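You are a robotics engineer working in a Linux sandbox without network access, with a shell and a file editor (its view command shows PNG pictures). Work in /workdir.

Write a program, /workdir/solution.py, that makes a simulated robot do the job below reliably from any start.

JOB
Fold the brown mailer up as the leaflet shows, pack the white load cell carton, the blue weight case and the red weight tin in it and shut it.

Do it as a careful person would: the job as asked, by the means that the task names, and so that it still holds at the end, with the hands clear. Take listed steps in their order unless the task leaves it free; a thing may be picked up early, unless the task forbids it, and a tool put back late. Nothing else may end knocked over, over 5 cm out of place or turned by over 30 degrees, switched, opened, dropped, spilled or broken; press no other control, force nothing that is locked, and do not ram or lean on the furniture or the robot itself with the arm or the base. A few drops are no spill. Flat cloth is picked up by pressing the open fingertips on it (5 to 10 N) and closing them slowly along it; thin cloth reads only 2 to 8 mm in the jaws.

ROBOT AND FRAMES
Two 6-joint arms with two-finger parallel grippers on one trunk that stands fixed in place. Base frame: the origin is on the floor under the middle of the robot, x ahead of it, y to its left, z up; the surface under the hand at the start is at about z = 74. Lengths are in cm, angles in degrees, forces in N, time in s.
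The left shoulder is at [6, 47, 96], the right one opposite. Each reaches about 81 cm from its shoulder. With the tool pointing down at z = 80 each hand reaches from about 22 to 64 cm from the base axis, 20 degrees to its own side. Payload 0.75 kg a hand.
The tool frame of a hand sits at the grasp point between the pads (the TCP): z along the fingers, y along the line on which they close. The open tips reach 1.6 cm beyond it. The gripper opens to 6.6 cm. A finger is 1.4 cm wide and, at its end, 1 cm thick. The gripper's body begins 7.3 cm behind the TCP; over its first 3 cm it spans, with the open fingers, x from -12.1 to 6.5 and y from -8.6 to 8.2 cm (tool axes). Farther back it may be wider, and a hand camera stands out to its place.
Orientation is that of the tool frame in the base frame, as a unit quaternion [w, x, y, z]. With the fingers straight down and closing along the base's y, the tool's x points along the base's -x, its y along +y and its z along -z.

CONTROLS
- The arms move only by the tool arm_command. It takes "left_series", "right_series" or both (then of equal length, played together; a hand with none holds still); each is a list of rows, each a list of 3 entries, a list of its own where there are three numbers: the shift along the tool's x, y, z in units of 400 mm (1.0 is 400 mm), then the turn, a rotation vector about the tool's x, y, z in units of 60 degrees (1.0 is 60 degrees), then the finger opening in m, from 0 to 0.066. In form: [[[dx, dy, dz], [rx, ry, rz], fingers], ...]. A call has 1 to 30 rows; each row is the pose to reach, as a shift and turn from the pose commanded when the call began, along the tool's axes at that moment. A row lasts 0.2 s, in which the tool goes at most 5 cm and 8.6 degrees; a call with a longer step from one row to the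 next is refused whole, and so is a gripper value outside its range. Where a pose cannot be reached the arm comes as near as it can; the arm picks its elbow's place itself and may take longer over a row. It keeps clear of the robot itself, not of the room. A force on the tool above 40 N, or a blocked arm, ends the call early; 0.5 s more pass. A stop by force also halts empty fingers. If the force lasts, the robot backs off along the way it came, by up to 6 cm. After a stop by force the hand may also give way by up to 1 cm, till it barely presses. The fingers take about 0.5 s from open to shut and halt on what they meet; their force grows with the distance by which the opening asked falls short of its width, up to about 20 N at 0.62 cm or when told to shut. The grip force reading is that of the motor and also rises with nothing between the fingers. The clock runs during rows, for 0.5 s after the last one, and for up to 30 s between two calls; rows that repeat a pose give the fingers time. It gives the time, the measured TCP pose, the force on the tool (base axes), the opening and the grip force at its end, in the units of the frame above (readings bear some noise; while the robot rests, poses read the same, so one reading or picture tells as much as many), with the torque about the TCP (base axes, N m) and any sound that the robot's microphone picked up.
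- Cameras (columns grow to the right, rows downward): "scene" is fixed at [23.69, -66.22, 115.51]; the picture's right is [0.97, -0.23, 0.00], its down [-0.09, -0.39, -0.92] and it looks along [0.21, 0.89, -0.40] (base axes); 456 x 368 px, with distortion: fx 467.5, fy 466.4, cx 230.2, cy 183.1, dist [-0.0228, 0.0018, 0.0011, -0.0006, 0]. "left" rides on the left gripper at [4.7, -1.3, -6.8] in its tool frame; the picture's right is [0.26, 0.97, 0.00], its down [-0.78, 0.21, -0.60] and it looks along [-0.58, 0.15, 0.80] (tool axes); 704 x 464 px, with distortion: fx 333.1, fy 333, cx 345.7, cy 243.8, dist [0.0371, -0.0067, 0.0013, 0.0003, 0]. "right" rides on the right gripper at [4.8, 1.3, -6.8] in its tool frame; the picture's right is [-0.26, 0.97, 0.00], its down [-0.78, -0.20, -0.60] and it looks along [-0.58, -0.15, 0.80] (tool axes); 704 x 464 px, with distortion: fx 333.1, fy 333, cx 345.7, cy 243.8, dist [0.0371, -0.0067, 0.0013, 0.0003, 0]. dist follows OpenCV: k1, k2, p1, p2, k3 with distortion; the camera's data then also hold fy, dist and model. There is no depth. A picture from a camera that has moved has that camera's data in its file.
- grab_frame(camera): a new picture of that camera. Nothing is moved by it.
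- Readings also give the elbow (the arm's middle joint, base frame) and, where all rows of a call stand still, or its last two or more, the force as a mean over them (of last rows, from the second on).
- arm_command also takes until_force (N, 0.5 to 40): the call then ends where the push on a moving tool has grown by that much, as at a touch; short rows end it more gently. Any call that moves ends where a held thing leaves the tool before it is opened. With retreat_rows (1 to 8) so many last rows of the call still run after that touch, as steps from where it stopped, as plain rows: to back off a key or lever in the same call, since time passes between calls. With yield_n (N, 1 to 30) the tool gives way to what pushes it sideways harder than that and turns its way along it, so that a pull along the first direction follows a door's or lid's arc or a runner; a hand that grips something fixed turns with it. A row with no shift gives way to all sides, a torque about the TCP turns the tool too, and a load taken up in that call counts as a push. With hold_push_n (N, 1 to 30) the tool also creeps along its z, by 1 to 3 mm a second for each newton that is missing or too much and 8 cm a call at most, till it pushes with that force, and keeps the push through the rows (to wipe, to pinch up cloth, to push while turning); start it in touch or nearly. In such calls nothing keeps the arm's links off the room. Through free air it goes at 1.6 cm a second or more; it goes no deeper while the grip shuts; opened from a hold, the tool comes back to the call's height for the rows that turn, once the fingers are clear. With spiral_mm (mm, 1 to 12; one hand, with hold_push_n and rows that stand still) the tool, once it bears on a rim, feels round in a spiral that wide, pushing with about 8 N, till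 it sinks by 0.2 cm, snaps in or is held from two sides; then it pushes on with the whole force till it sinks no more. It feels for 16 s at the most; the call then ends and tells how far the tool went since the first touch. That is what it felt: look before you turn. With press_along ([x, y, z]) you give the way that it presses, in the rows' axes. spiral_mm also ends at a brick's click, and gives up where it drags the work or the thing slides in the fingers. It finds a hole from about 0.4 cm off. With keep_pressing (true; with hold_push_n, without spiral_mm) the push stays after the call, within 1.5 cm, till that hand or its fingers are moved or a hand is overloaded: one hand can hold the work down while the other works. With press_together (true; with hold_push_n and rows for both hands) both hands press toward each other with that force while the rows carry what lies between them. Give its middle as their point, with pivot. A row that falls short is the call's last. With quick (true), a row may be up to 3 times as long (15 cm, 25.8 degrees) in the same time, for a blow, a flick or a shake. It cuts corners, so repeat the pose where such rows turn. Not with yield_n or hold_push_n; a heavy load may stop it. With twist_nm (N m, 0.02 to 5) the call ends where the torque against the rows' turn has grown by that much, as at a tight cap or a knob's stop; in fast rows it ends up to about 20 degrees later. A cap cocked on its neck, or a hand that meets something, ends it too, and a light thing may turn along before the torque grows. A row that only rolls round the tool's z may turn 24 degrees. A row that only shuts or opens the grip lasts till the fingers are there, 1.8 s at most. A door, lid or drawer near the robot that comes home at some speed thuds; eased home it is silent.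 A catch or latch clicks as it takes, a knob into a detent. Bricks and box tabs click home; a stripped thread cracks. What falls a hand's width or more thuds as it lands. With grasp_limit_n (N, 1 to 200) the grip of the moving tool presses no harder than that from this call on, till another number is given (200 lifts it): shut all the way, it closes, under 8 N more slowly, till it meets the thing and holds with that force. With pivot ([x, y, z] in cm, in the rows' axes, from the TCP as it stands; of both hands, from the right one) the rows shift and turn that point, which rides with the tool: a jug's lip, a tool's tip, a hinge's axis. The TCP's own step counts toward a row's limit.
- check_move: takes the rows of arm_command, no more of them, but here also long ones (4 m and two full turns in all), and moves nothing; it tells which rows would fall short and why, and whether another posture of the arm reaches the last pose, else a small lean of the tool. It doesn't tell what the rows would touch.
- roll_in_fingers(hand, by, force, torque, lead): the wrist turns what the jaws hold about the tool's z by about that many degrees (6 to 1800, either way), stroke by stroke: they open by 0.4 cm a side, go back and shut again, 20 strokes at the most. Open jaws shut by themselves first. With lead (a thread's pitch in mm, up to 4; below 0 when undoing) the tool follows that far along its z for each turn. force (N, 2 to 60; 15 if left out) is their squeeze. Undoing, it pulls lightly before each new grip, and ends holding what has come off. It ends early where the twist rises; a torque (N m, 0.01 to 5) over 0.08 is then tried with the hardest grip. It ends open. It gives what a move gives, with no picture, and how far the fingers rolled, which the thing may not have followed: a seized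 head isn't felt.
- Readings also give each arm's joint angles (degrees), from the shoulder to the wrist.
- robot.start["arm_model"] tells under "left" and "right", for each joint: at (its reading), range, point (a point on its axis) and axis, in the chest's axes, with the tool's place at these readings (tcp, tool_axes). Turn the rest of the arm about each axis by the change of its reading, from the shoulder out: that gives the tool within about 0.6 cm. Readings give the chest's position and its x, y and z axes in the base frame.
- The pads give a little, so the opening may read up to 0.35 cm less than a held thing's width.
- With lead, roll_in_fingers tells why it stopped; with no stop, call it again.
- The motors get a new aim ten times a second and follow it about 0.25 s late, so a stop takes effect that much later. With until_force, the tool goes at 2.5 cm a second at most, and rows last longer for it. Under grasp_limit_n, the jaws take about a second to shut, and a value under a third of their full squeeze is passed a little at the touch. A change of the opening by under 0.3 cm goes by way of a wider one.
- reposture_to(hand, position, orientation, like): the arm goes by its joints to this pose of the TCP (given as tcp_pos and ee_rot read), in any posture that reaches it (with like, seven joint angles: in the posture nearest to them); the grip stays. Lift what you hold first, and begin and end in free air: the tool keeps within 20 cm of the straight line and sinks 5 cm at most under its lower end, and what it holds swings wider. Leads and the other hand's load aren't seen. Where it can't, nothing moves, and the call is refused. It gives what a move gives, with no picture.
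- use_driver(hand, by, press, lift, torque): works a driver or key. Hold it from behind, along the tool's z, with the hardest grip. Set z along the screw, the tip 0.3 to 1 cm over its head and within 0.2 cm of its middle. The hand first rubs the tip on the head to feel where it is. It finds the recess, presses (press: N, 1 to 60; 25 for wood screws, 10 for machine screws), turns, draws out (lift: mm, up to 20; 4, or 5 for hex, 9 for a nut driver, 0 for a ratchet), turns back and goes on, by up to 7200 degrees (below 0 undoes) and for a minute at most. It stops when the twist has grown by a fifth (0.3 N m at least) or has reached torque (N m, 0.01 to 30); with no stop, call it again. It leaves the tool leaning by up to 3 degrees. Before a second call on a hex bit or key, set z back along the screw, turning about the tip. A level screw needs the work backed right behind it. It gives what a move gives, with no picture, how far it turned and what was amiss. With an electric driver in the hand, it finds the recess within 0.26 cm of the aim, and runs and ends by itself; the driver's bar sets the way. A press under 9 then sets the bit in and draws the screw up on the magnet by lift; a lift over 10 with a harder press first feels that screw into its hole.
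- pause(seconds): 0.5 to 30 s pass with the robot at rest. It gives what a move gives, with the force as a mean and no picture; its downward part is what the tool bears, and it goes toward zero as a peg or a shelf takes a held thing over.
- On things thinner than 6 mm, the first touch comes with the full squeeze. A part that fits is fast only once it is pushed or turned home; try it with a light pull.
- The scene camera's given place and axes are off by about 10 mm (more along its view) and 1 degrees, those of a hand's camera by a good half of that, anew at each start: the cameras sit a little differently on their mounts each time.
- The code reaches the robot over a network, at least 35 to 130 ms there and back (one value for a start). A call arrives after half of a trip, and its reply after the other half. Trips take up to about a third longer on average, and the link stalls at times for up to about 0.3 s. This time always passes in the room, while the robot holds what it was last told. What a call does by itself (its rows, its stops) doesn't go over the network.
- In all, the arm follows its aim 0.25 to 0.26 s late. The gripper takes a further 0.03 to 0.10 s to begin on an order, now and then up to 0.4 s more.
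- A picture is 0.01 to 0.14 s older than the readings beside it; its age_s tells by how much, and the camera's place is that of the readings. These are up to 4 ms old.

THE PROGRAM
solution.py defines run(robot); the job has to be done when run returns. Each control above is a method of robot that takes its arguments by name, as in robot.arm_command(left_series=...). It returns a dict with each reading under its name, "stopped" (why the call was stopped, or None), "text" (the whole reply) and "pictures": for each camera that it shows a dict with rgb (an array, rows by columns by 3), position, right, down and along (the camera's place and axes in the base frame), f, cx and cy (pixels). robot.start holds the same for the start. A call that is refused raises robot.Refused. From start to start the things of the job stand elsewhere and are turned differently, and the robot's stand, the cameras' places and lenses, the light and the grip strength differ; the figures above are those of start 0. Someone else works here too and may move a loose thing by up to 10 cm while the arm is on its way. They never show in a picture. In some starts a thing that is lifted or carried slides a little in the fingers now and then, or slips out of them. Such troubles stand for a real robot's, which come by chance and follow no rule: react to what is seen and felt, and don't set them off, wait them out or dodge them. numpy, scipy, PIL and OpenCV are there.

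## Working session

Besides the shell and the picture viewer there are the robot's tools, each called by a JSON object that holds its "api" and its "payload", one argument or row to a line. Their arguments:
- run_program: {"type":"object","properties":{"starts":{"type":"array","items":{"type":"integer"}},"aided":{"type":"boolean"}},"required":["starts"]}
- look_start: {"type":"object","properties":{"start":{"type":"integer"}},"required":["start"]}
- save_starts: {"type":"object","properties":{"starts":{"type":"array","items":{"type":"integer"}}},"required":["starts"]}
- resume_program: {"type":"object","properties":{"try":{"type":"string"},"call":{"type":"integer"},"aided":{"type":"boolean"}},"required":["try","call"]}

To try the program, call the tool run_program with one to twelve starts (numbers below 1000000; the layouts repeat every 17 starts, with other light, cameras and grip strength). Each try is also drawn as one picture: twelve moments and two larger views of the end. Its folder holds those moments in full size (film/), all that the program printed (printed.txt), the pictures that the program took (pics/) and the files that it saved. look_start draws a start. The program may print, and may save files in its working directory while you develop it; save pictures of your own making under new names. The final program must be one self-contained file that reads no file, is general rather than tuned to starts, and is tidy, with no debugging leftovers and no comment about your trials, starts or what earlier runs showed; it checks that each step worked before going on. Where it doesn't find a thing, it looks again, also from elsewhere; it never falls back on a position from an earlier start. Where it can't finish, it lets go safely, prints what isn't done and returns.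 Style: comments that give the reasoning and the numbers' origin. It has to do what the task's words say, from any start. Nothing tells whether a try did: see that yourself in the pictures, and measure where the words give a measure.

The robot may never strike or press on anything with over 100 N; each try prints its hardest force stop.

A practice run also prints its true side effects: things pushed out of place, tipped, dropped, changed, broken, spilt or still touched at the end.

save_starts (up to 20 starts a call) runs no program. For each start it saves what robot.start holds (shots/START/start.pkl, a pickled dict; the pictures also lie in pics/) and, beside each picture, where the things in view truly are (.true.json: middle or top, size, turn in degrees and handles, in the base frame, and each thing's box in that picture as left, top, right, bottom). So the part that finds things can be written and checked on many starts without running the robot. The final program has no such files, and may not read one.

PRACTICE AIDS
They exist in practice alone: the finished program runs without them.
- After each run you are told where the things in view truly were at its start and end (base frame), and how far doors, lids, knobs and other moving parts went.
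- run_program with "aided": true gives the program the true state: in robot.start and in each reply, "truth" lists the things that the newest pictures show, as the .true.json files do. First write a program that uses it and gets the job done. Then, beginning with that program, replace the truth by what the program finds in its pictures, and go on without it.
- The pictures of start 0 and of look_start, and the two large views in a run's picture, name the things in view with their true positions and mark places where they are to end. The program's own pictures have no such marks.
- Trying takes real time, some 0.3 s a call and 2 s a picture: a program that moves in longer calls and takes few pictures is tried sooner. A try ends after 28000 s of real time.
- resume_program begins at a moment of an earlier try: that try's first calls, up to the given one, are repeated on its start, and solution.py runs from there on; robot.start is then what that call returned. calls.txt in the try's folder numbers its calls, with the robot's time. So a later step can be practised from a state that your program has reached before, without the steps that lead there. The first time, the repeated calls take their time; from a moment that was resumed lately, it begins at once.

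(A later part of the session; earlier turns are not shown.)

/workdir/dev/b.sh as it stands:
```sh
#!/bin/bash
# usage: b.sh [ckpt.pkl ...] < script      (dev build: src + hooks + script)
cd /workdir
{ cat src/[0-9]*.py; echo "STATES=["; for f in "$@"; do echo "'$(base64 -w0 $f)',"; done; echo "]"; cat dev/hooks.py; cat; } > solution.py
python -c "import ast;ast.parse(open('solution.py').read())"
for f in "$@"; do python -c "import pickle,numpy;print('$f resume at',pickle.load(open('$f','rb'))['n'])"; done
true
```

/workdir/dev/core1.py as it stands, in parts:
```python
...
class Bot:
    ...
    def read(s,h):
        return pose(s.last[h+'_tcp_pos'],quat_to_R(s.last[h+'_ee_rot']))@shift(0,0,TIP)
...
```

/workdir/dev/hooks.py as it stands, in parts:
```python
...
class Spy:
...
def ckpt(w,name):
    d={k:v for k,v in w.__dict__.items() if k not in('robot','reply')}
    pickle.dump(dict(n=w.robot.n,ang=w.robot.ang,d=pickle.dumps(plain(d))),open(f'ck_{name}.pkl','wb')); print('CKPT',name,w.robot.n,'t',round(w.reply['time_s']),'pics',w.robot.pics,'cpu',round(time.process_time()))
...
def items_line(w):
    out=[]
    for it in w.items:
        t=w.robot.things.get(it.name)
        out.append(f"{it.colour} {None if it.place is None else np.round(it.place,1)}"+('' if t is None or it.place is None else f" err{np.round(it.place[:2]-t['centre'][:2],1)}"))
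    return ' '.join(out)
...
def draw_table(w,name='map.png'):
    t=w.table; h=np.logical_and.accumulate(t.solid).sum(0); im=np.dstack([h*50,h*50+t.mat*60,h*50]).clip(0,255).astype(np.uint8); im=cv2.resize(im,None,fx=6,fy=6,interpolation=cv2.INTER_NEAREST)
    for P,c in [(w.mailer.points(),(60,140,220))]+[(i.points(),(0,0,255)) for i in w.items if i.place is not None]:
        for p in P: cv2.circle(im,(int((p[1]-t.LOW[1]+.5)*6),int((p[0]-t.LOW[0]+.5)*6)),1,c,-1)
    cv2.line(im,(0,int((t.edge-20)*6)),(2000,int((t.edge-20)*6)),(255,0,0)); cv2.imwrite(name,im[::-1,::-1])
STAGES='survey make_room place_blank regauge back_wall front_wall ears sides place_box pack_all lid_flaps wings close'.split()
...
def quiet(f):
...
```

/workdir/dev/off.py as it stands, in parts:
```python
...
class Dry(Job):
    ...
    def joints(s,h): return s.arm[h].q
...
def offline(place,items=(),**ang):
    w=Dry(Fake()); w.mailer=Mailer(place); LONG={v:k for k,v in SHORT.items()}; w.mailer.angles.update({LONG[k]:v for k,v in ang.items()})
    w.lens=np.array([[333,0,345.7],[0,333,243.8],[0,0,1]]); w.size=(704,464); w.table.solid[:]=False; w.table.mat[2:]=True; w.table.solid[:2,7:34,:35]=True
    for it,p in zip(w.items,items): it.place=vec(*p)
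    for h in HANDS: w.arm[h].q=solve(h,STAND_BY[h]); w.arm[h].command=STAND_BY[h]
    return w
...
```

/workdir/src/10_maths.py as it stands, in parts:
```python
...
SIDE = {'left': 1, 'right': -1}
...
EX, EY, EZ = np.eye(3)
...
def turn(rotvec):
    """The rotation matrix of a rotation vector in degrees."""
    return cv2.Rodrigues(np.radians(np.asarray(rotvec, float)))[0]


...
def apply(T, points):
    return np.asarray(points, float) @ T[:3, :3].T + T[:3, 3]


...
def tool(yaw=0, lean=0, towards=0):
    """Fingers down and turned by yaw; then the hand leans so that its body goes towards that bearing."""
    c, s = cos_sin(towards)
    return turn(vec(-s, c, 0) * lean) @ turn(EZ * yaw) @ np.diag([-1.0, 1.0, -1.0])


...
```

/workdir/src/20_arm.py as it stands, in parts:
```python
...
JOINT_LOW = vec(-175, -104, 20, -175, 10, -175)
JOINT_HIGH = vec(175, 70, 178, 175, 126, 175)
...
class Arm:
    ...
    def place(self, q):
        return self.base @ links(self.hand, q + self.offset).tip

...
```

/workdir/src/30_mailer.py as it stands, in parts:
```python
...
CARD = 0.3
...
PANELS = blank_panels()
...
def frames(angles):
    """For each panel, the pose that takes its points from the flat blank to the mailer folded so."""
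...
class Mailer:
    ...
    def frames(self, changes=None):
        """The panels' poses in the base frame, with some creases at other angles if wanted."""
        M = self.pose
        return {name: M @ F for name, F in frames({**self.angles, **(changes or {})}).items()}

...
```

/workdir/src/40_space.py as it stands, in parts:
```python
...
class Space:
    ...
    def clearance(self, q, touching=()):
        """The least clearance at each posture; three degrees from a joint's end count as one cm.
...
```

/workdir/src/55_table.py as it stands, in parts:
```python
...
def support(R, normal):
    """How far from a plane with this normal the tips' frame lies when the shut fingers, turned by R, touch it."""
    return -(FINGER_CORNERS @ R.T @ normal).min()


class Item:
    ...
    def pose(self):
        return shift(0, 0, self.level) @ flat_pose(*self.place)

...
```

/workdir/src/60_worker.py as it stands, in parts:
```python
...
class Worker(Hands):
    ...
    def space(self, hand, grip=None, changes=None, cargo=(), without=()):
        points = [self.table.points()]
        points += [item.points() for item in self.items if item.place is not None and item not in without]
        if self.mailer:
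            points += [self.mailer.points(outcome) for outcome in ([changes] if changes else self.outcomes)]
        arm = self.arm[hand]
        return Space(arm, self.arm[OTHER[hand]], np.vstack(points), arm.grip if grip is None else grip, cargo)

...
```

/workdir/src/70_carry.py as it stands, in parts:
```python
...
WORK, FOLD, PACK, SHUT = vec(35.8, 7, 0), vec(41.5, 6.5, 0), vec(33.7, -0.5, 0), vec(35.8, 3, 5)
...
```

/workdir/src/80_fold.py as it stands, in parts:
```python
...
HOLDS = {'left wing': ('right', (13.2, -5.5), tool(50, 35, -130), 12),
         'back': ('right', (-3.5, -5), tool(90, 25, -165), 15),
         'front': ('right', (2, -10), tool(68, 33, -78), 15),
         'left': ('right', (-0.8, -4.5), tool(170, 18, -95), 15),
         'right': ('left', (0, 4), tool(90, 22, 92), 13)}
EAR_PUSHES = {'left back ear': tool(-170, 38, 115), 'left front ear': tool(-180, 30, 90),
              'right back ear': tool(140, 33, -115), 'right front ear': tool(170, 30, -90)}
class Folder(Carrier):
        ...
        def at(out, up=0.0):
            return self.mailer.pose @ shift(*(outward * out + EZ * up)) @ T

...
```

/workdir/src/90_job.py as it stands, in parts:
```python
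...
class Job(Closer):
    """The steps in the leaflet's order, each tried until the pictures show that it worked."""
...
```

```bash
cd /workdir; cat > /tmp/e1.py <<'E'
exec(open('/workdir/dev/off.py').read())
for name,opts in (('left front ear',[(-180,30,90),(-185,30,80),(-185,28,85),(-190,30,85),(-180,25,90),(-190,27,90),(-200,30,90),(-175,27,80)]),('right front ear',[(170,30,-90),(175,30,-80)])):
  for o in opts:
    w=offline(FOLD,front=85,back=84,lid=-46,Lbear=87,Rbear=87 if 'right' in name else 0,Lfear=87 if 'right' in name else 0); hand=name.split()[0]
    hh,spot,RH,_=HOLDS[hand]; w.arm[hh].q=w.arm[hh].joints(w.mailer.at((*spot,1),RH)); w.arm[hh].grip=0
    F,R=frames(w.mailer.angles)['front'],tool(*o)
    hinge=apply(F,PANELS[name].hinge-EX*7.25); axis=F[:3,:3]@PANELS[name].axis; out=[]
    for angle in (-15,20,60,100,148):
        spoke=turn(axis*angle)@EY*SIDE[hand]; face=np.cross(spoke,axis); T=w.mailer.pose@pose(hinge+3.7*spoke+face*(support(R,face)+CARD/2),R)
        q=w.arm[hand].joints(T); m=np.minimum(q-JOINT_LOW,JOINT_HIGH-q)
        out.append(f"q{m.argmin()+1}:{m.min():.0f}/{w.space(hand,0,{name:angle}).clearance(q,('table','things'))[0]:.1f}")
    print(name,o,out)
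E
python /tmp/e1.py
```

```text
left front ear (-180, 30, 90) ['q5:16/1.6', 'q5:19/4.1', 'q6:13/4.4', 'q6:7/2.3', 'q6:2/0.7']
left front ear (-185, 30, 80) ['q6:20/2.7', 'q6:17/5.2', 'q6:12/4.0', 'q6:7/2.2', 'q6:3/0.9']
left front ear (-185, 28, 85) ['q6:18/2.1', 'q6:16/4.7', 'q6:11/3.5', 'q6:5/1.6', 'q6:0/0.1']
left front ear (-190, 30, 85) ['q5:19/1.9', 'q5:22/4.6', 'q6:20/5.4', 'q6:14/3.5', 'q6:10/1.6']
left front ear (-180, 25, 90) ['q6:7/1.9', 'q6:5/1.8', 'q6:0/0.0', 'q6:-4/-1.4', 'q6:1/0.4']
left front ear (-190, 27, 90) ['q5:15/1.5', 'q5:18/4.2', 'q6:15/5.1', 'q6:9/3.0', 'q6:4/1.1']
left front ear (-200, 30, 90) ['q5:16/1.3', 'q5:19/4.4', 'q5:22/5.5', 'q5:22/4.2', 'q5:21/2.1']
left front ear (-175, 27, 80) ['q6:2/0.7', 'q6:1/0.3', 'q6:-4/-1.3', 'q6:-1/-0.3', 'q6:4/1.0']
right front ear (170, 30, -90) ['q6:10/2.3', 'q6:9/3.1', 'q6:14/4.8', 'q6:20/4.2', 'q5:24/2.7']
right front ear (175, 30, -80) ['q6:7/2.4', 'q6:7/2.3', 'q6:11/3.7', 'q6:17/3.2', 'q6:22/2.2']
```

```bash
cd /workdir; sed -i "s/'left front ear': tool(-180, 30, 90)/'left front ear': tool(-198, 30, 90)/" src/80_fold.py
cat >> dev/hooks.py <<'E'

def whole(robot):
    "the real run() with checkpoints after each stage"
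    w=Job(Spy(robot)); t=time.time()
    try:
        for name in STAGES:
            getattr(w,'begin' if name=='survey' else name)()
            if name=='survey': print('mailer',w.mailer.place.round(2),len(w.sightings),len(w.rests),'edge',w.table.edge,items_line(w)); draw_table(w)
            ckpt(w,name)
        print('ALL DONE')
    except Exception: print(traceback.format_exc()[-700:])
    print('real',round(time.time()-t),'pic time',round(w.robot.pt))
E
dev/b.sh <<'E'
run=quiet(whole)
E
```

```text
(no output)
```

{"api": "run_program", "payload": {
  "starts": [1,3,5,7,9,11],
  "aided": true
}}

```text
start 1: the program ran to its end; ended at 1118 s after 486 calls; force stops 0; side effects: none; picture: runs/063_start1/film.png
truly, at the start (base frame, cm): brown mailer middle [32.2, 25.6, 74.1], turned -75.0 degrees; white load cell carton middle [30.0, -4.3, 74.8], turned -142.0 degrees; brown mailer inside top [32.6, 25.7, 74.3], turned -75.0 degrees; blue weight case middle [40.8, -5.8, 74.8], turned 138.0 degrees; red weight tin middle [45.9, 5.7, 74.8], turned 113.0 degrees; brown mailer back wall middle [40.4, 27.8, 74.1], turned to -0.0 degrees (shut 90.0, open 0.0); brown mailer left back ear middle [37.5, 38.4, 74.1], turned to 0.0 degrees (shut 90.0, open 0.0); brown mailer left outer wall middle [29.1, 36.9, 74.1], turned to -0.0 degrees (shut 90.0, open 0.0); brown mailer left wall top middle [28.3, 40.1, 74.1], turned to 0.0 degrees (shut 90.0, open 0.0); brown mailer lid middle [48.5, 29.9, 74.1], turned to -0.0 degrees (shut 90.0, open 0.0); brown mailer left lid wing middle [46.1, 39.5, 74.1], turned to 0.0 degrees (shut 90.0, open 0.0); brown mailer left inner wall middle [27.5, 43.1, 74.1], turned to 0.0 degrees (shut 90.0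, open 0.0); brown mailer front wall middle [23.9, 23.4, 74.1], turned to 0.0 degrees (shut 90.0, open 0.0); brown mailer left front ear middle [21.2, 34.0, 74.1], turned to -0.0 degrees (shut 90.0, open 0.0); brown mailer right inner wall middle [36.8, 8.0, 74.1], turned to 0.0 degrees (shut 90.0, open 0.0); brown mailer right back ear middle [43.1, 17.1, 74.1], turned to 0.0 degrees (shut 90.0, open 0.0)
truly, at the end (base frame, cm): brown mailer middle [33.5, 0.1, 74.1], turned -90.0 degrees; white load cell carton middle [34.0, 3.6, 75.1], turned 180.0 degrees; brown mailer inside top [33.9, 0.1, 74.3], turned -90.0 degrees; blue weight case middle [64.0, -21.1, 74.8], turned 90.0 degrees; red weight tin middle [51.4, -14.0, 74.8], turned -7.0 degrees; brown mailer left lid wing middle [43.8, 9.8, 83.7], turned to 11.1 degrees (shut 90.0, open 0.0); brown mailer tuck flap middle [50.1, 0.0, 88.4], turned to 0.0 degrees (shut 90.0, open 0.0); brown mailer lid middle [43.9, 0.0, 83.4], turned to -47.1 degrees (shut 90.0, open 0.0); brown mailer left wall top middle [33.6, 8.6, 80.0], turned to 82.1 degrees (shut 90.0, open 0.0); brown mailer left back ear middle [36.9, 8.6, 77.1], turned to 89.5 degrees (shut 90.0, open 0.0); brown mailer left inner wall middle [33.6, 8.2, 77.2], turned to 97.1 degrees (shut 90.0, open 0.0); brown mailer left outer wall middle [33.6, 8.9, 77.1], turned to 89.5 degrees (shut 90.0, open 0.0); brown mailer left front ear middle [30.2, 8.6, 77.1], turned to 89.5 degrees (shut 90.0, open 0.0); brown mailer back wall middle [39.4, 0.1, 77.1], turned to 85.8 degrees (shut 90.0, open 0.0); bubble level middle [51.5, -25.5, 74.8], turned -90.0 degrees; brown mailer right lid wing middle [43.9, -9.8, 83.4], turned to -0.8 degrees (shut 90.0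, open 0.0)
truly, parts that move: brown mailer back wall turns from 90 (shut) to 0 (open) degrees: -0 at the start, -0.1 to 154.9 on the way, 85.8 at the end; brown mailer left back ear turns from 90 (shut) to 0 (open) degrees: 0 at the start, -58.9 to 150.1 on the way, 89.5 at the end; brown mailer left outer wall turns from 90 (shut) to 0 (open) degrees: -0 at the start, -0 to 90.5 on the way, 89.5 at the end; brown mailer left wall top turns from 90 (shut) to 0 (open) degrees: 0 at the start, 0 to 97.3 on the way, 82.1 at the end; brown mailer lid turns from 90 (shut) to 0 (open) degrees: -0 at the start, -87.5 to 6 on the way, -47.1 at the end; brown mailer left lid wing turns from 90 (shut) to 0 (open) degrees: 0 at the start, -4.6 to 96.4 on the way, 11.1 at the end; brown mailer left inner wall turns from 90 (shut) to 0 (open) degrees: 0 at the start, 0 to 99.9 on the way, 97.1 at the end; brown mailer front wall turns from 90 (shut) to 0 (open) degrees: 0 at the start, 0 to 145.2 on the way, 85.7 at the end
olution.py", line 2000, in pursue
    raise GiveUp(f'could not {aim}')
<run_path>.GiveUp: could not pack the blue weight case

real 1868 pic time 128

start 3: the program ran to its end; ended at 1086 s after 501 calls; force stops 0; side effects: none; picture: runs/063_start3/film.png
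truly, at the start (base frame, cm): brown mailer middle [48.9, 13.7, 74.1], turned 34.0 degrees; white load cell carton middle [55.8, -3.9, 74.8], turned -131.0 degrees; brown mailer inside top [48.6, 14.0, 74.3], turned 34.0 degrees; blue weight case middle [42.9, -12.8, 74.8], turned -116.0 degrees; red weight tin middle [50.7, -19.6, 74.8], turned 115.0 degrees; blue spacer middle [41.5, -29.0, 74.6], turned -86.0 degrees; bar load cell middle [34.0, -33.5, 76.5], turned -90.0 degrees; thumb nut middle [49.0, -29.0, 74.7], turned 0.0 degrees; brown mailer left back ear middle [35.1, 14.6, 74.1], turned to 0.0 degrees (shut 90.0, open 0.0); blue spacer middle [41.5, -37.5, 74.6], turned -95.0 degrees; brown mailer left lid wing middle [31.2, 22.4, 74.1], turned to 0.0 degrees (shut 90.0, open 0.0); brown mailer back wall middle [44.1, 20.8, 74.1], turned to -0.0 degrees (shut 90.0, open 0.0); brown mailer lid middle [39.5, 27.8, 74.1], turned to -0.0 degrees (shut 90.0, open 0.0); thumb nut middle [49.0, -37.0, 74.7], turned 0.0 degrees; brown mailer left front ear middle [44.4, 0.6, 74.1], turned to -0.0 degrees (shut 90.0, open 0.0); overload stop middle [56.5, -29.0, 74.6], turned -90.0 degrees
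truly, at the end (base frame, cm): brown mailer middle [43.0, 5.4, 74.1], turned -84.0 degrees; white load cell carton middle [57.2, -23.1, 74.8], turned -150.0 degrees; brown mailer inside top [43.4, 5.4, 74.3], turned -84.0 degrees; blue weight case middle [42.0, -21.6, 74.8], turned 180.0 degrees; red weight tin middle [50.7, -19.6, 74.8], turned 115.0 degrees; brown mailer right inner wall middle [44.1, -4.5, 80.7], turned to 72.2 degrees (shut 90.0, open 0.0); brown mailer right wall top middle [44.4, -7.0, 79.1], turned to 28.0 degrees (shut 90.0, open 0.0); brown mailer right back ear middle [47.5, -2.6, 77.2], turned to 90.2 degrees (shut 90.0, open 0.0); brown mailer right front ear middle [40.6, -3.5, 77.1], turned to 89.3 degrees (shut 90.0, open 0.0); brown mailer right outer wall middle [44.2, -5.2, 76.5], turned to 52.3 degrees (shut 90.0, open 0.0); brown mailer right lid wing middle [55.3, -3.1, 82.8], turned to 0.2 degrees (shut 90.0, open 0.0); brown mailer front wall middle [37.2, 4.7, 77.0], turned to 85.8 degrees (shut 90.0, open 0.0); brown mailer back wall middle [49.1, 6.1, 77.0], turned to 81.7 degrees (shut 90.0, open 0.0); brown mailer left lid wing middle [52.9, 16.4, 83.1], turned to 9.1 degrees (shut 90.0, open 0.0); brown mailer lid middle [54.1, 6.6, 82.8], turned to -50.0 degrees (shut 90.0, open 0.0); brown mailer left back ear middle [45.6, 14.3, 77.2], turned to 88.2 degrees (shut 90.0, open 0.0)
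truly, parts that move: brown mailer left back ear turns from 90 (shut) to 0 (open) degrees: 0 at the start, -30.5 to 148.3 on the way, 88.2 at the end; brown mailer left lid wing turns from 90 (shut) to 0 (open) degrees: 0 at the start, -5.9 to 94.1 on the way, 9.1 at the end; brown mailer back wall turns from 90 (shut) to 0 (open) degrees: -0 at the start, -0.1 to 147.5 on the way, 81.7 at the end; brown mailer lid turns from 90 (shut) to 0 (open) degrees: -0 at the start, -52.5 to 4 on the way, -50 at the end; brown mailer left front ear turns from 90 (shut) to 0 (open) degrees: -0 at the start, -16.9 to 148.6 on the way, 87 at the end; brown mailer left outer wall turns from 90 (shut) to 0 (open) degrees: -0 at the start, -0 to 0.6 on the way, 0.6 at the end; brown mailer left wall top turns from 90 (shut) to 0 (open) degrees: 0 at the start, -0.1 to 0 on the way, -0.1 at the end; brown mailer tuck flap turns from 90 (shut) to 0 (open) degrees: -0 at the start, -0 to 0.4 on the way, 0.2 at the end
ile "solution.py", line 2000, in pursue
    raise GiveUp(f'could not {aim}')
<run_path>.GiveUp: could not lock the right wall

real 1824 pic time 100

start 5: the program ran to its end; ended at 1701 s after 685 calls; force stops 0; side effects: none; picture: runs/063_start5/film.png
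truly, at the start (base frame, cm): brown mailer middle [38.0, 24.2, 74.1], turned -110.0 degrees; white load cell carton middle [47.0, -15.4, 74.8], turned 141.0 degrees; brown mailer inside top [38.3, 24.1, 74.3], turned -110.0 degrees; blue weight case middle [48.2, -4.0, 74.8], turned 142.0 degrees; red weight tin middle [59.6, -2.2, 74.8], turned -97.0 degrees; pan carrier middle [37.5, -74.5, 74.8], turned -85.0 degrees; balance base middle [41.5, -52.0, 76.8], turned -90.0 degrees; brown mailer front wall middle [30.0, 27.2, 74.1], turned to 0.0 degrees (shut 90.0, open 0.0); brown mailer right outer wall middle [33.9, 13.2, 74.1], turned to -0.0 degrees (shut 90.0, open 0.0); brown mailer back wall middle [46.0, 21.3, 74.1], turned to -0.0 degrees (shut 90.0, open 0.0); brown mailer right front ear middle [26.3, 16.8, 74.1], turned to -0.0 degrees (shut 90.0, open 0.0); brown mailer right wall top middle [32.8, 10.2, 74.1], turned to 0.0 degrees (shut 90.0, open 0.0); brown mailer right back ear middle [42.1, 11.0, 74.1], turned to 0.0 degrees (shut 90.0, open 0.0); round pan middle [54.0, -75.5, 75.3], turned 0.0 degrees; brown mailer right inner wall middle [31.7, 7.2, 74.1], turned to 0.0 degrees (shut 90.0, open 0.0); brown mailer left outer wall middle [42.0, 35.3, 74.1], turned to -0.0 degrees (shut 90.0, open 0.0)
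truly, at the end (base frame, cm): brown mailer middle [35.5, 2.0, 74.1], turned -84.0 degrees; brown mailer front wall middle [29.6, 1.4, 77.0], turned to 85.7 degrees (shut 90.0, open 0.0); brown mailer left wall top middle [34.6, 10.4, 80.0], turned to 85.3 degrees (shut 90.0, open 0.0); brown mailer tuck flap middle [30.3, 1.4, 77.0], turned to 83.9 degrees (shut 90.0, open 0.0); brown mailer left back ear middle [37.9, 10.8, 77.0], turned to 89.5 degrees (shut 90.0, open 0.0); brown mailer right front ear middle [33.0, -6.9, 77.1], turned to 89.5 degrees (shut 90.0, open 0.0); brown mailer right wall top middle [36.3, -6.5, 80.0], turned to 84.8 degrees (shut 90.0, open 0.0); brown mailer lid middle [35.9, 2.0, 79.7], turned to 95.0 degrees (shut 90.0, open 0.0); brown mailer left lid wing middle [35.1, 9.7, 77.6], turned to 88.9 degrees (shut 90.0, open 0.0); brown mailer left outer wall middle [34.6, 10.8, 77.1], turned to 89.5 degrees (shut 90.0, open 0.0); brown mailer left inner wall middle [34.6, 10.1, 77.2], turned to 94.0 degrees (shut 90.0, open 0.0); brown mailer right inner wall middle [36.3, -6.1, 77.2], turned to 94.4 degrees (shut 90.0, open 0.0); brown mailer right outer wall middle [36.4, -6.9, 77.1], turned to 89.5 degrees (shut 90.0, open 0.0); brown mailer back wall middle [41.2, 2.5, 77.1], turned to 87.2 degrees (shut 90.0, open 0.0); brown mailer left front ear middle [31.2, 10.1, 77.1], turned to 89.5 degrees (shut 90.0, open 0.0); brown mailer right back ear middle [39.6, -6.2, 77.0], turned to 89.5 degrees (shut 90.0, open 0.0)
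truly, parts that move: brown mailer front wall turns from 90 (shut) to 0 (open) degrees: 0 at the start, 0 to 143.4 on the way, 85.7 at the end; brown mailer right outer wall turns from 90 (shut) to 0 (open) degrees: -0 at the start, -0 to 91.5 on the way, 89.5 at the end; brown mailer back wall turns from 90 (shut) to 0 (open) degrees: -0 at the start, -0.1 to 156.4 on the way, 87.2 at the end; brown mailer right front ear turns from 90 (shut) to 0 (open) degrees: -0 at the start, -14.6 to 148.2 on the way, 89.5 at the end; brown mailer right wall top turns from 90 (shut) to 0 (open) degrees: 0 at the start, 0 to 98 on the way, 84.8 at the end; brown mailer right back ear turns from 90 (shut) to 0 (open) degrees: 0 at the start, -64 to 143.9 on the way, 89.5 at the end; brown mailer right inner wall turns from 90 (shut) to 0 (open) degrees: 0 at the start, 0 to 107.9 on the way, 94.4 at the end; brown mailer left outer wall turns from 90 (shut) to 0 (open) degrees: -0 at the start, -0 to 90.5 on the way, 89.5 at the end
^^^
  File "solution.py", line 2000, in pursue
    raise GiveUp(f'could not {aim}')
<run_path>.GiveUp: could not shut the lid

real 2545 pic time 167

start 7: the program ran to its end; ended at 1347 s after 595 calls; force stops 0; side effects: order box left dust is still touched; picture: runs/063_start7/film.png
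truly, at the start (base frame, cm): brown mailer middle [35.1, 13.4, 74.1], turned -73.0 degrees; white load cell carton middle [52.7, -11.6, 74.8], turned -56.0 degrees; brown mailer inside top [35.5, 13.5, 74.3], turned -73.0 degrees; blue weight case middle [42.5, -13.5, 74.8], turned -100.0 degrees; red weight tin middle [32.3, -15.6, 74.8], turned 47.0 degrees; brown mailer front wall middle [27.0, 10.9, 74.1], turned to 0.0 degrees (shut 90.0, open 0.0); brown mailer right outer wall middle [38.6, 2.2, 74.1], turned to -0.0 degrees (shut 90.0, open 0.0); brown mailer back wall middle [43.3, 16.0, 74.1], turned to -0.0 degrees (shut 90.0, open 0.0); brown mailer right front ear middle [30.3, 0.4, 74.1], turned to -0.0 degrees (shut 90.0, open 0.0); brown mailer right wall top middle [39.6, -0.9, 74.1], turned to 0.0 degrees (shut 90.0, open 0.0); brown mailer left outer wall middle [31.6, 24.6, 74.1], turned to -0.0 degrees (shut 90.0, open 0.0); brown mailer right back ear middle [46.4, 5.5, 74.1], turned to 0.0 degrees (shut 90.0, open 0.0); brown mailer left front ear middle [23.8, 21.4, 74.1], turned to -0.0 degrees (shut 90.0, open 0.0); blue spacer middle [36.5, -29.0, 74.6], turned -86.0 degrees; thumb nut middle [44.0, -29.0, 74.7], turned 0.0 degrees; brown mailer left back ear middle [39.8, 26.4, 74.1], turned to 0.0 degrees (shut 90.0, open 0.0)
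truly, at the end (base frame, cm): brown mailer middle [34.2, -1.0, 74.1], turned -91.0 degrees; white load cell carton middle [34.1, 2.7, 75.1], turned -178.0 degrees; brown mailer inside top [34.6, -1.0, 74.3], turned -91.0 degrees; blue weight case middle [36.4, -3.6, 75.1], turned -91.0 degrees; red weight tin middle [31.6, -3.7, 75.1], turned -22.0 degrees; brown mailer left lid wing middle [43.7, 8.5, 84.5], turned to 31.0 degrees (shut 90.0, open 0.0); brown mailer left wall top middle [34.3, 7.6, 80.0], turned to 81.8 degrees (shut 90.0, open 0.0); brown mailer lid middle [44.3, -1.1, 83.7], turned to -43.2 degrees (shut 90.0, open 0.0); brown mailer left back ear middle [37.7, 7.5, 77.1], turned to 89.5 degrees (shut 90.0, open 0.0); brown mailer right lid wing middle [43.0, -9.5, 85.2], turned to 69.4 degrees (shut 90.0, open 0.0); brown mailer tuck flap middle [47.4, -1.1, 89.7], turned to 69.7 degrees (shut 90.0, open 0.0); brown mailer left outer wall middle [34.3, 7.9, 77.1], turned to 89.5 degrees (shut 90.0, open 0.0); brown mailer left inner wall middle [34.3, 7.2, 77.2], turned to 97.4 degrees (shut 90.0, open 0.0); brown mailer back wall middle [40.1, -1.0, 77.1], turned to 86.0 degrees (shut 90.0, open 0.0); brown mailer left front ear middle [30.9, 7.6, 77.1], turned to 89.5 degrees (shut 90.0, open 0.0); brown mailer right wall top middle [34.2, -9.5, 80.0], turned to 85.6 degrees (shut 90.0, open 0.0)
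truly, parts that move: brown mailer front wall turns from 90 (shut) to 0 (open) degrees: 0 at the start, 0 to 144.3 on the way, 85.7 at the end; brown mailer right outer wall turns from 90 (shut) to 0 (open) degrees: -0 at the start, -0 to 92.2 on the way, 89.5 at the end; brown mailer back wall turns from 90 (shut) to 0 (open) degrees: -0 at the start, -0.1 to 156.6 on the way, 86 at the end; brown mailer right front ear turns from 90 (shut) to 0 (open) degrees: -0 at the start, -17.6 to 149.6 on the way, 89.5 at the end; brown mailer right wall top turns from 90 (shut) to 0 (open) degrees: 0 at the start, 0 to 98.1 on the way, 85.6 at the end; brown mailer left outer wall turns from 90 (shut) to 0 (open) degrees: -0 at the start, -0 to 90.5 on the way, 89.5 at the end; brown mailer right back ear turns from 90 (shut) to 0 (open) degrees: 0 at the start, -64.4 to 142.7 on the way, 89.5 at the end; brown mailer left front ear turns from 90 (shut) to 0 (open) degrees: -0 at the start, -17.6 to 147.4 on the way, 89.5 at the end
le "solution.py", line 2000, in pursue
    raise GiveUp(f'could not {aim}')
<run_path>.GiveUp: could not crease the left wing

real 2218 pic time 150

start 9: the program ran to its end; ended at 1622 s after 667 calls; force stops 0; side effects: none; picture: runs/063_start9/film.png
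truly, at the start (base frame, cm): brown mailer middle [38.0, 18.9, 74.1], turned -76.0 degrees; white load cell carton middle [56.6, -9.0, 74.8], turned -165.0 degrees; brown mailer inside top [38.4, 19.0, 74.3], turned -76.0 degrees; blue weight case middle [31.1, -8.8, 74.8], turned 108.0 degrees; red weight tin middle [48.3, -20.7, 74.8], turned -133.0 degrees; brown mailer front wall middle [29.8, 16.9, 74.1], turned to 0.0 degrees (shut 90.0, open 0.0); brown mailer right front ear middle [32.4, 6.2, 74.1], turned to -0.0 degrees (shut 90.0, open 0.0); brown mailer right outer wall middle [40.8, 7.4, 74.1], turned to -0.0 degrees (shut 90.0, open 0.0); brown mailer right wall top middle [41.6, 4.3, 74.1], turned to 0.0 degrees (shut 90.0, open 0.0); brown mailer left front ear middle [27.3, 27.6, 74.1], turned to -0.0 degrees (shut 90.0, open 0.0); blue spacer middle [36.5, -29.0, 74.6], turned -86.0 degrees; brown mailer back wall middle [46.4, 20.9, 74.1], turned to -0.0 degrees (shut 90.0, open 0.0); brown mailer right inner wall middle [42.3, 1.2, 74.1], turned to 0.0 degrees (shut 90.0, open 0.0); brown mailer left outer wall middle [35.3, 30.3, 74.1], turned to -0.0 degrees (shut 90.0, open 0.0); brown mailer right back ear middle [48.8, 10.2, 74.1], turned to 0.0 degrees (shut 90.0, open 0.0); thumb nut middle [44.0, -29.0, 74.7], turned 0.0 degrees
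truly, at the end (base frame, cm): brown mailer middle [35.3, 2.0, 74.1], turned -85.0 degrees; brown mailer front wall middle [29.4, 1.5, 77.0], turned to 84.5 degrees (shut 90.0, open 0.0); brown mailer tuck flap middle [30.1, 1.5, 76.9], turned to 82.7 degrees (shut 90.0, open 0.0); brown mailer right wall top middle [36.0, -6.5, 80.0], turned to 84.5 degrees (shut 90.0, open 0.0); brown mailer right front ear middle [32.6, -6.8, 77.1], turned to 89.4 degrees (shut 90.0, open 0.0); brown mailer lid middle [35.8, 2.0, 79.7], turned to 96.1 degrees (shut 90.0, open 0.0); brown mailer left wall top middle [34.6, 10.5, 80.0], turned to 84.2 degrees (shut 90.0, open 0.0); brown mailer left back ear middle [37.9, 10.7, 77.1], turned to 89.5 degrees (shut 90.0, open 0.0); brown mailer right lid wing middle [36.4, -5.7, 77.6], turned to 88.9 degrees (shut 90.0, open 0.0); brown mailer right inner wall middle [35.9, -6.1, 77.2], turned to 94.8 degrees (shut 90.0, open 0.0); brown mailer back wall middle [41.1, 2.4, 77.1], turned to 86.3 degrees (shut 90.0, open 0.0); brown mailer right outer wall middle [36.0, -6.9, 77.1], turned to 89.5 degrees (shut 90.0, open 0.0); brown mailer left lid wing middle [35.2, 9.7, 77.6], turned to 88.9 degrees (shut 90.0, open 0.0); brown mailer left inner wall middle [34.6, 10.1, 77.2], turned to 95.0 degrees (shut 90.0, open 0.0); brown mailer left outer wall middle [34.5, 10.8, 77.1], turned to 89.5 degrees (shut 90.0, open 0.0); brown mailer left front ear middle [31.2, 10.2, 77.1], turned to 89.4 degrees (shut 90.0, open 0.0)
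truly, parts that move: brown mailer front wall turns from 90 (shut) to 0 (open) degrees: 0 at the start, 0 to 144.4 on the way, 84.5 at the end; brown mailer right front ear turns from 90 (shut) to 0 (open) degrees: -0 at the start, -17.9 to 151.6 on the way, 89.4 at the end; brown mailer right outer wall turns from 90 (shut) to 0 (open) degrees: -0 at the start, -0 to 92.4 on the way, 89.5 at the end; brown mailer right wall top turns from 90 (shut) to 0 (open) degrees: 0 at the start, 0 to 92 on the way, 84.5 at the end; brown mailer left front ear turns from 90 (shut) to 0 (open) degrees: -0 at the start, -17.9 to 148 on the way, 89.4 at the end; brown mailer back wall turns from 90 (shut) to 0 (open) degrees: -0 at the start, -0.1 to 158.2 on the way, 86.3 at the end; brown mailer right inner wall turns from 90 (shut) to 0 (open) degrees: 0 at the start, 0 to 101 on the way, 94.8 at the end; brown mailer left outer wall turns from 90 (shut) to 0 (open) degrees: -0 at the start, -0 to 90.8 on the way, 89.5 at the end
^^^
  File "solution.py", line 2000, in pursue
    raise GiveUp(f'could not {aim}')
<run_path>.GiveUp: could not shut the lid

real 2496 pic time 169

start 11: the program ran to its end; ended at 1054 s after 478 calls; force stops 0; side effects: none; picture: runs/063_start11/film.png
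truly, at the start (base frame, cm): brown mailer middle [33.1, 29.1, 74.1], turned -66.0 degrees; white load cell carton middle [32.6, 1.2, 74.8], turned 22.0 degrees; brown mailer inside top [33.5, 29.3, 74.3], turned -66.0 degrees; blue weight case middle [56.2, 10.6, 74.8], turned -21.0 degrees; red weight tin middle [43.2, -10.6, 74.8], turned 70.0 degrees; brown mailer right front ear middle [29.9, 15.7, 74.1], turned to -0.0 degrees (shut 90.0, open 0.0); brown mailer right inner wall middle [40.5, 12.5, 74.1], turned to 0.0 degrees (shut 90.0, open 0.0); brown mailer right wall top middle [39.2, 15.4, 74.1], turned to 0.0 degrees (shut 90.0, open 0.0); brown mailer right outer wall middle [37.9, 18.4, 74.1], turned to -0.0 degrees (shut 90.0, open 0.0); blue spacer middle [36.5, -19.0, 74.6], turned -86.0 degrees; bar load cell middle [29.0, -23.5, 76.5], turned -90.0 degrees; thumb nut middle [44.0, -19.0, 74.7], turned 0.0 degrees; brown mailer front wall middle [25.3, 25.7, 74.1], turned to 0.0 degrees (shut 90.0, open 0.0); brown mailer back wall middle [41.0, 32.6, 74.1], turned to -0.0 degrees (shut 90.0, open 0.0); brown mailer left back ear middle [36.4, 42.6, 74.1], turned to 0.0 degrees (shut 90.0, open 0.0); brown mailer right back ear middle [45.3, 22.5, 74.1], turned to 0.0 degrees (shut 90.0, open 0.0)
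truly, at the end (base frame, cm): brown mailer middle [43.5, 6.0, 74.1], turned -84.0 degrees; white load cell carton middle [56.7, -22.3, 74.8], turned -90.0 degrees; brown mailer inside top [43.9, 6.0, 74.3], turned -84.0 degrees; blue weight case middle [43.3, -23.1, 74.8], turned 0.0 degrees; red weight tin middle [55.2, -34.1, 74.8], turned 37.0 degrees; brown mailer right inner wall middle [44.6, -4.0, 80.6], turned to 68.8 degrees (shut 90.0, open 0.0); brown mailer right wall top middle [44.8, -6.5, 79.0], turned to 33.4 degrees (shut 90.0, open 0.0); brown mailer right back ear middle [47.9, -2.3, 77.2], turned to 87.0 degrees (shut 90.0, open 0.0); brown mailer right front ear middle [40.9, -2.9, 77.2], turned to 88.3 degrees (shut 90.0, open 0.0); brown mailer right outer wall middle [44.6, -4.6, 76.4], turned to 51.4 degrees (shut 90.0, open 0.0); brown mailer right lid wing middle [55.7, -2.7, 82.8], turned to 0.4 degrees (shut 90.0, open 0.0); brown mailer back wall middle [49.5, 6.6, 77.0], turned to 82.5 degrees (shut 90.0, open 0.0); brown mailer front wall middle [37.6, 5.3, 77.0], turned to 83.4 degrees (shut 90.0, open 0.0); brown mailer lid middle [54.6, 7.1, 82.8], turned to -51.2 degrees (shut 90.0, open 0.0); brown mailer left back ear middle [46.2, 14.8, 77.2], turned to 89.6 degrees (shut 90.0, open 0.0); brown mailer left front ear middle [39.1, 14.3, 77.2], turned to 84.4 degrees (shut 90.0, open 0.0)
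truly, parts that move: brown mailer right front ear turns from 90 (shut) to 0 (open) degrees: -0 at the start, -13.9 to 147.7 on the way, 88.3 at the end; brown mailer right inner wall turns from 90 (shut) to 0 (open) degrees: 0 at the start, -0.1 to 115.2 on the way, 68.8 at the end; brown mailer right wall top turns from 90 (shut) to 0 (open) degrees: 0 at the start, 0 to 72.6 on the way, 33.4 at the end; brown mailer right outer wall turns from 90 (shut) to 0 (open) degrees: -0 at the start, -0 to 91.9 on the way, 51.4 at the end; brown mailer front wall turns from 90 (shut) to 0 (open) degrees: 0 at the start, 0 to 143.1 on the way, 83.4 at the end; brown mailer back wall turns from 90 (shut) to 0 (open) degrees: -0 at the start, -0.1 to 150.1 on the way, 82.5 at the end; brown mailer left back ear turns from 90 (shut) to 0 (open) degrees: 0 at the start, -40.8 to 149.8 on the way, 89.6 at the end; brown mailer right back ear turns from 90 (shut) to 0 (open) degrees: 0 at the start, -40.8 to 145.6 on the way, 87 at the end
File "solution.py", line 2000, in pursue
    raise GiveUp(f'could not {aim}')
<run_path>.GiveUp: could not lock the right wall

real 1707 pic time 93
```

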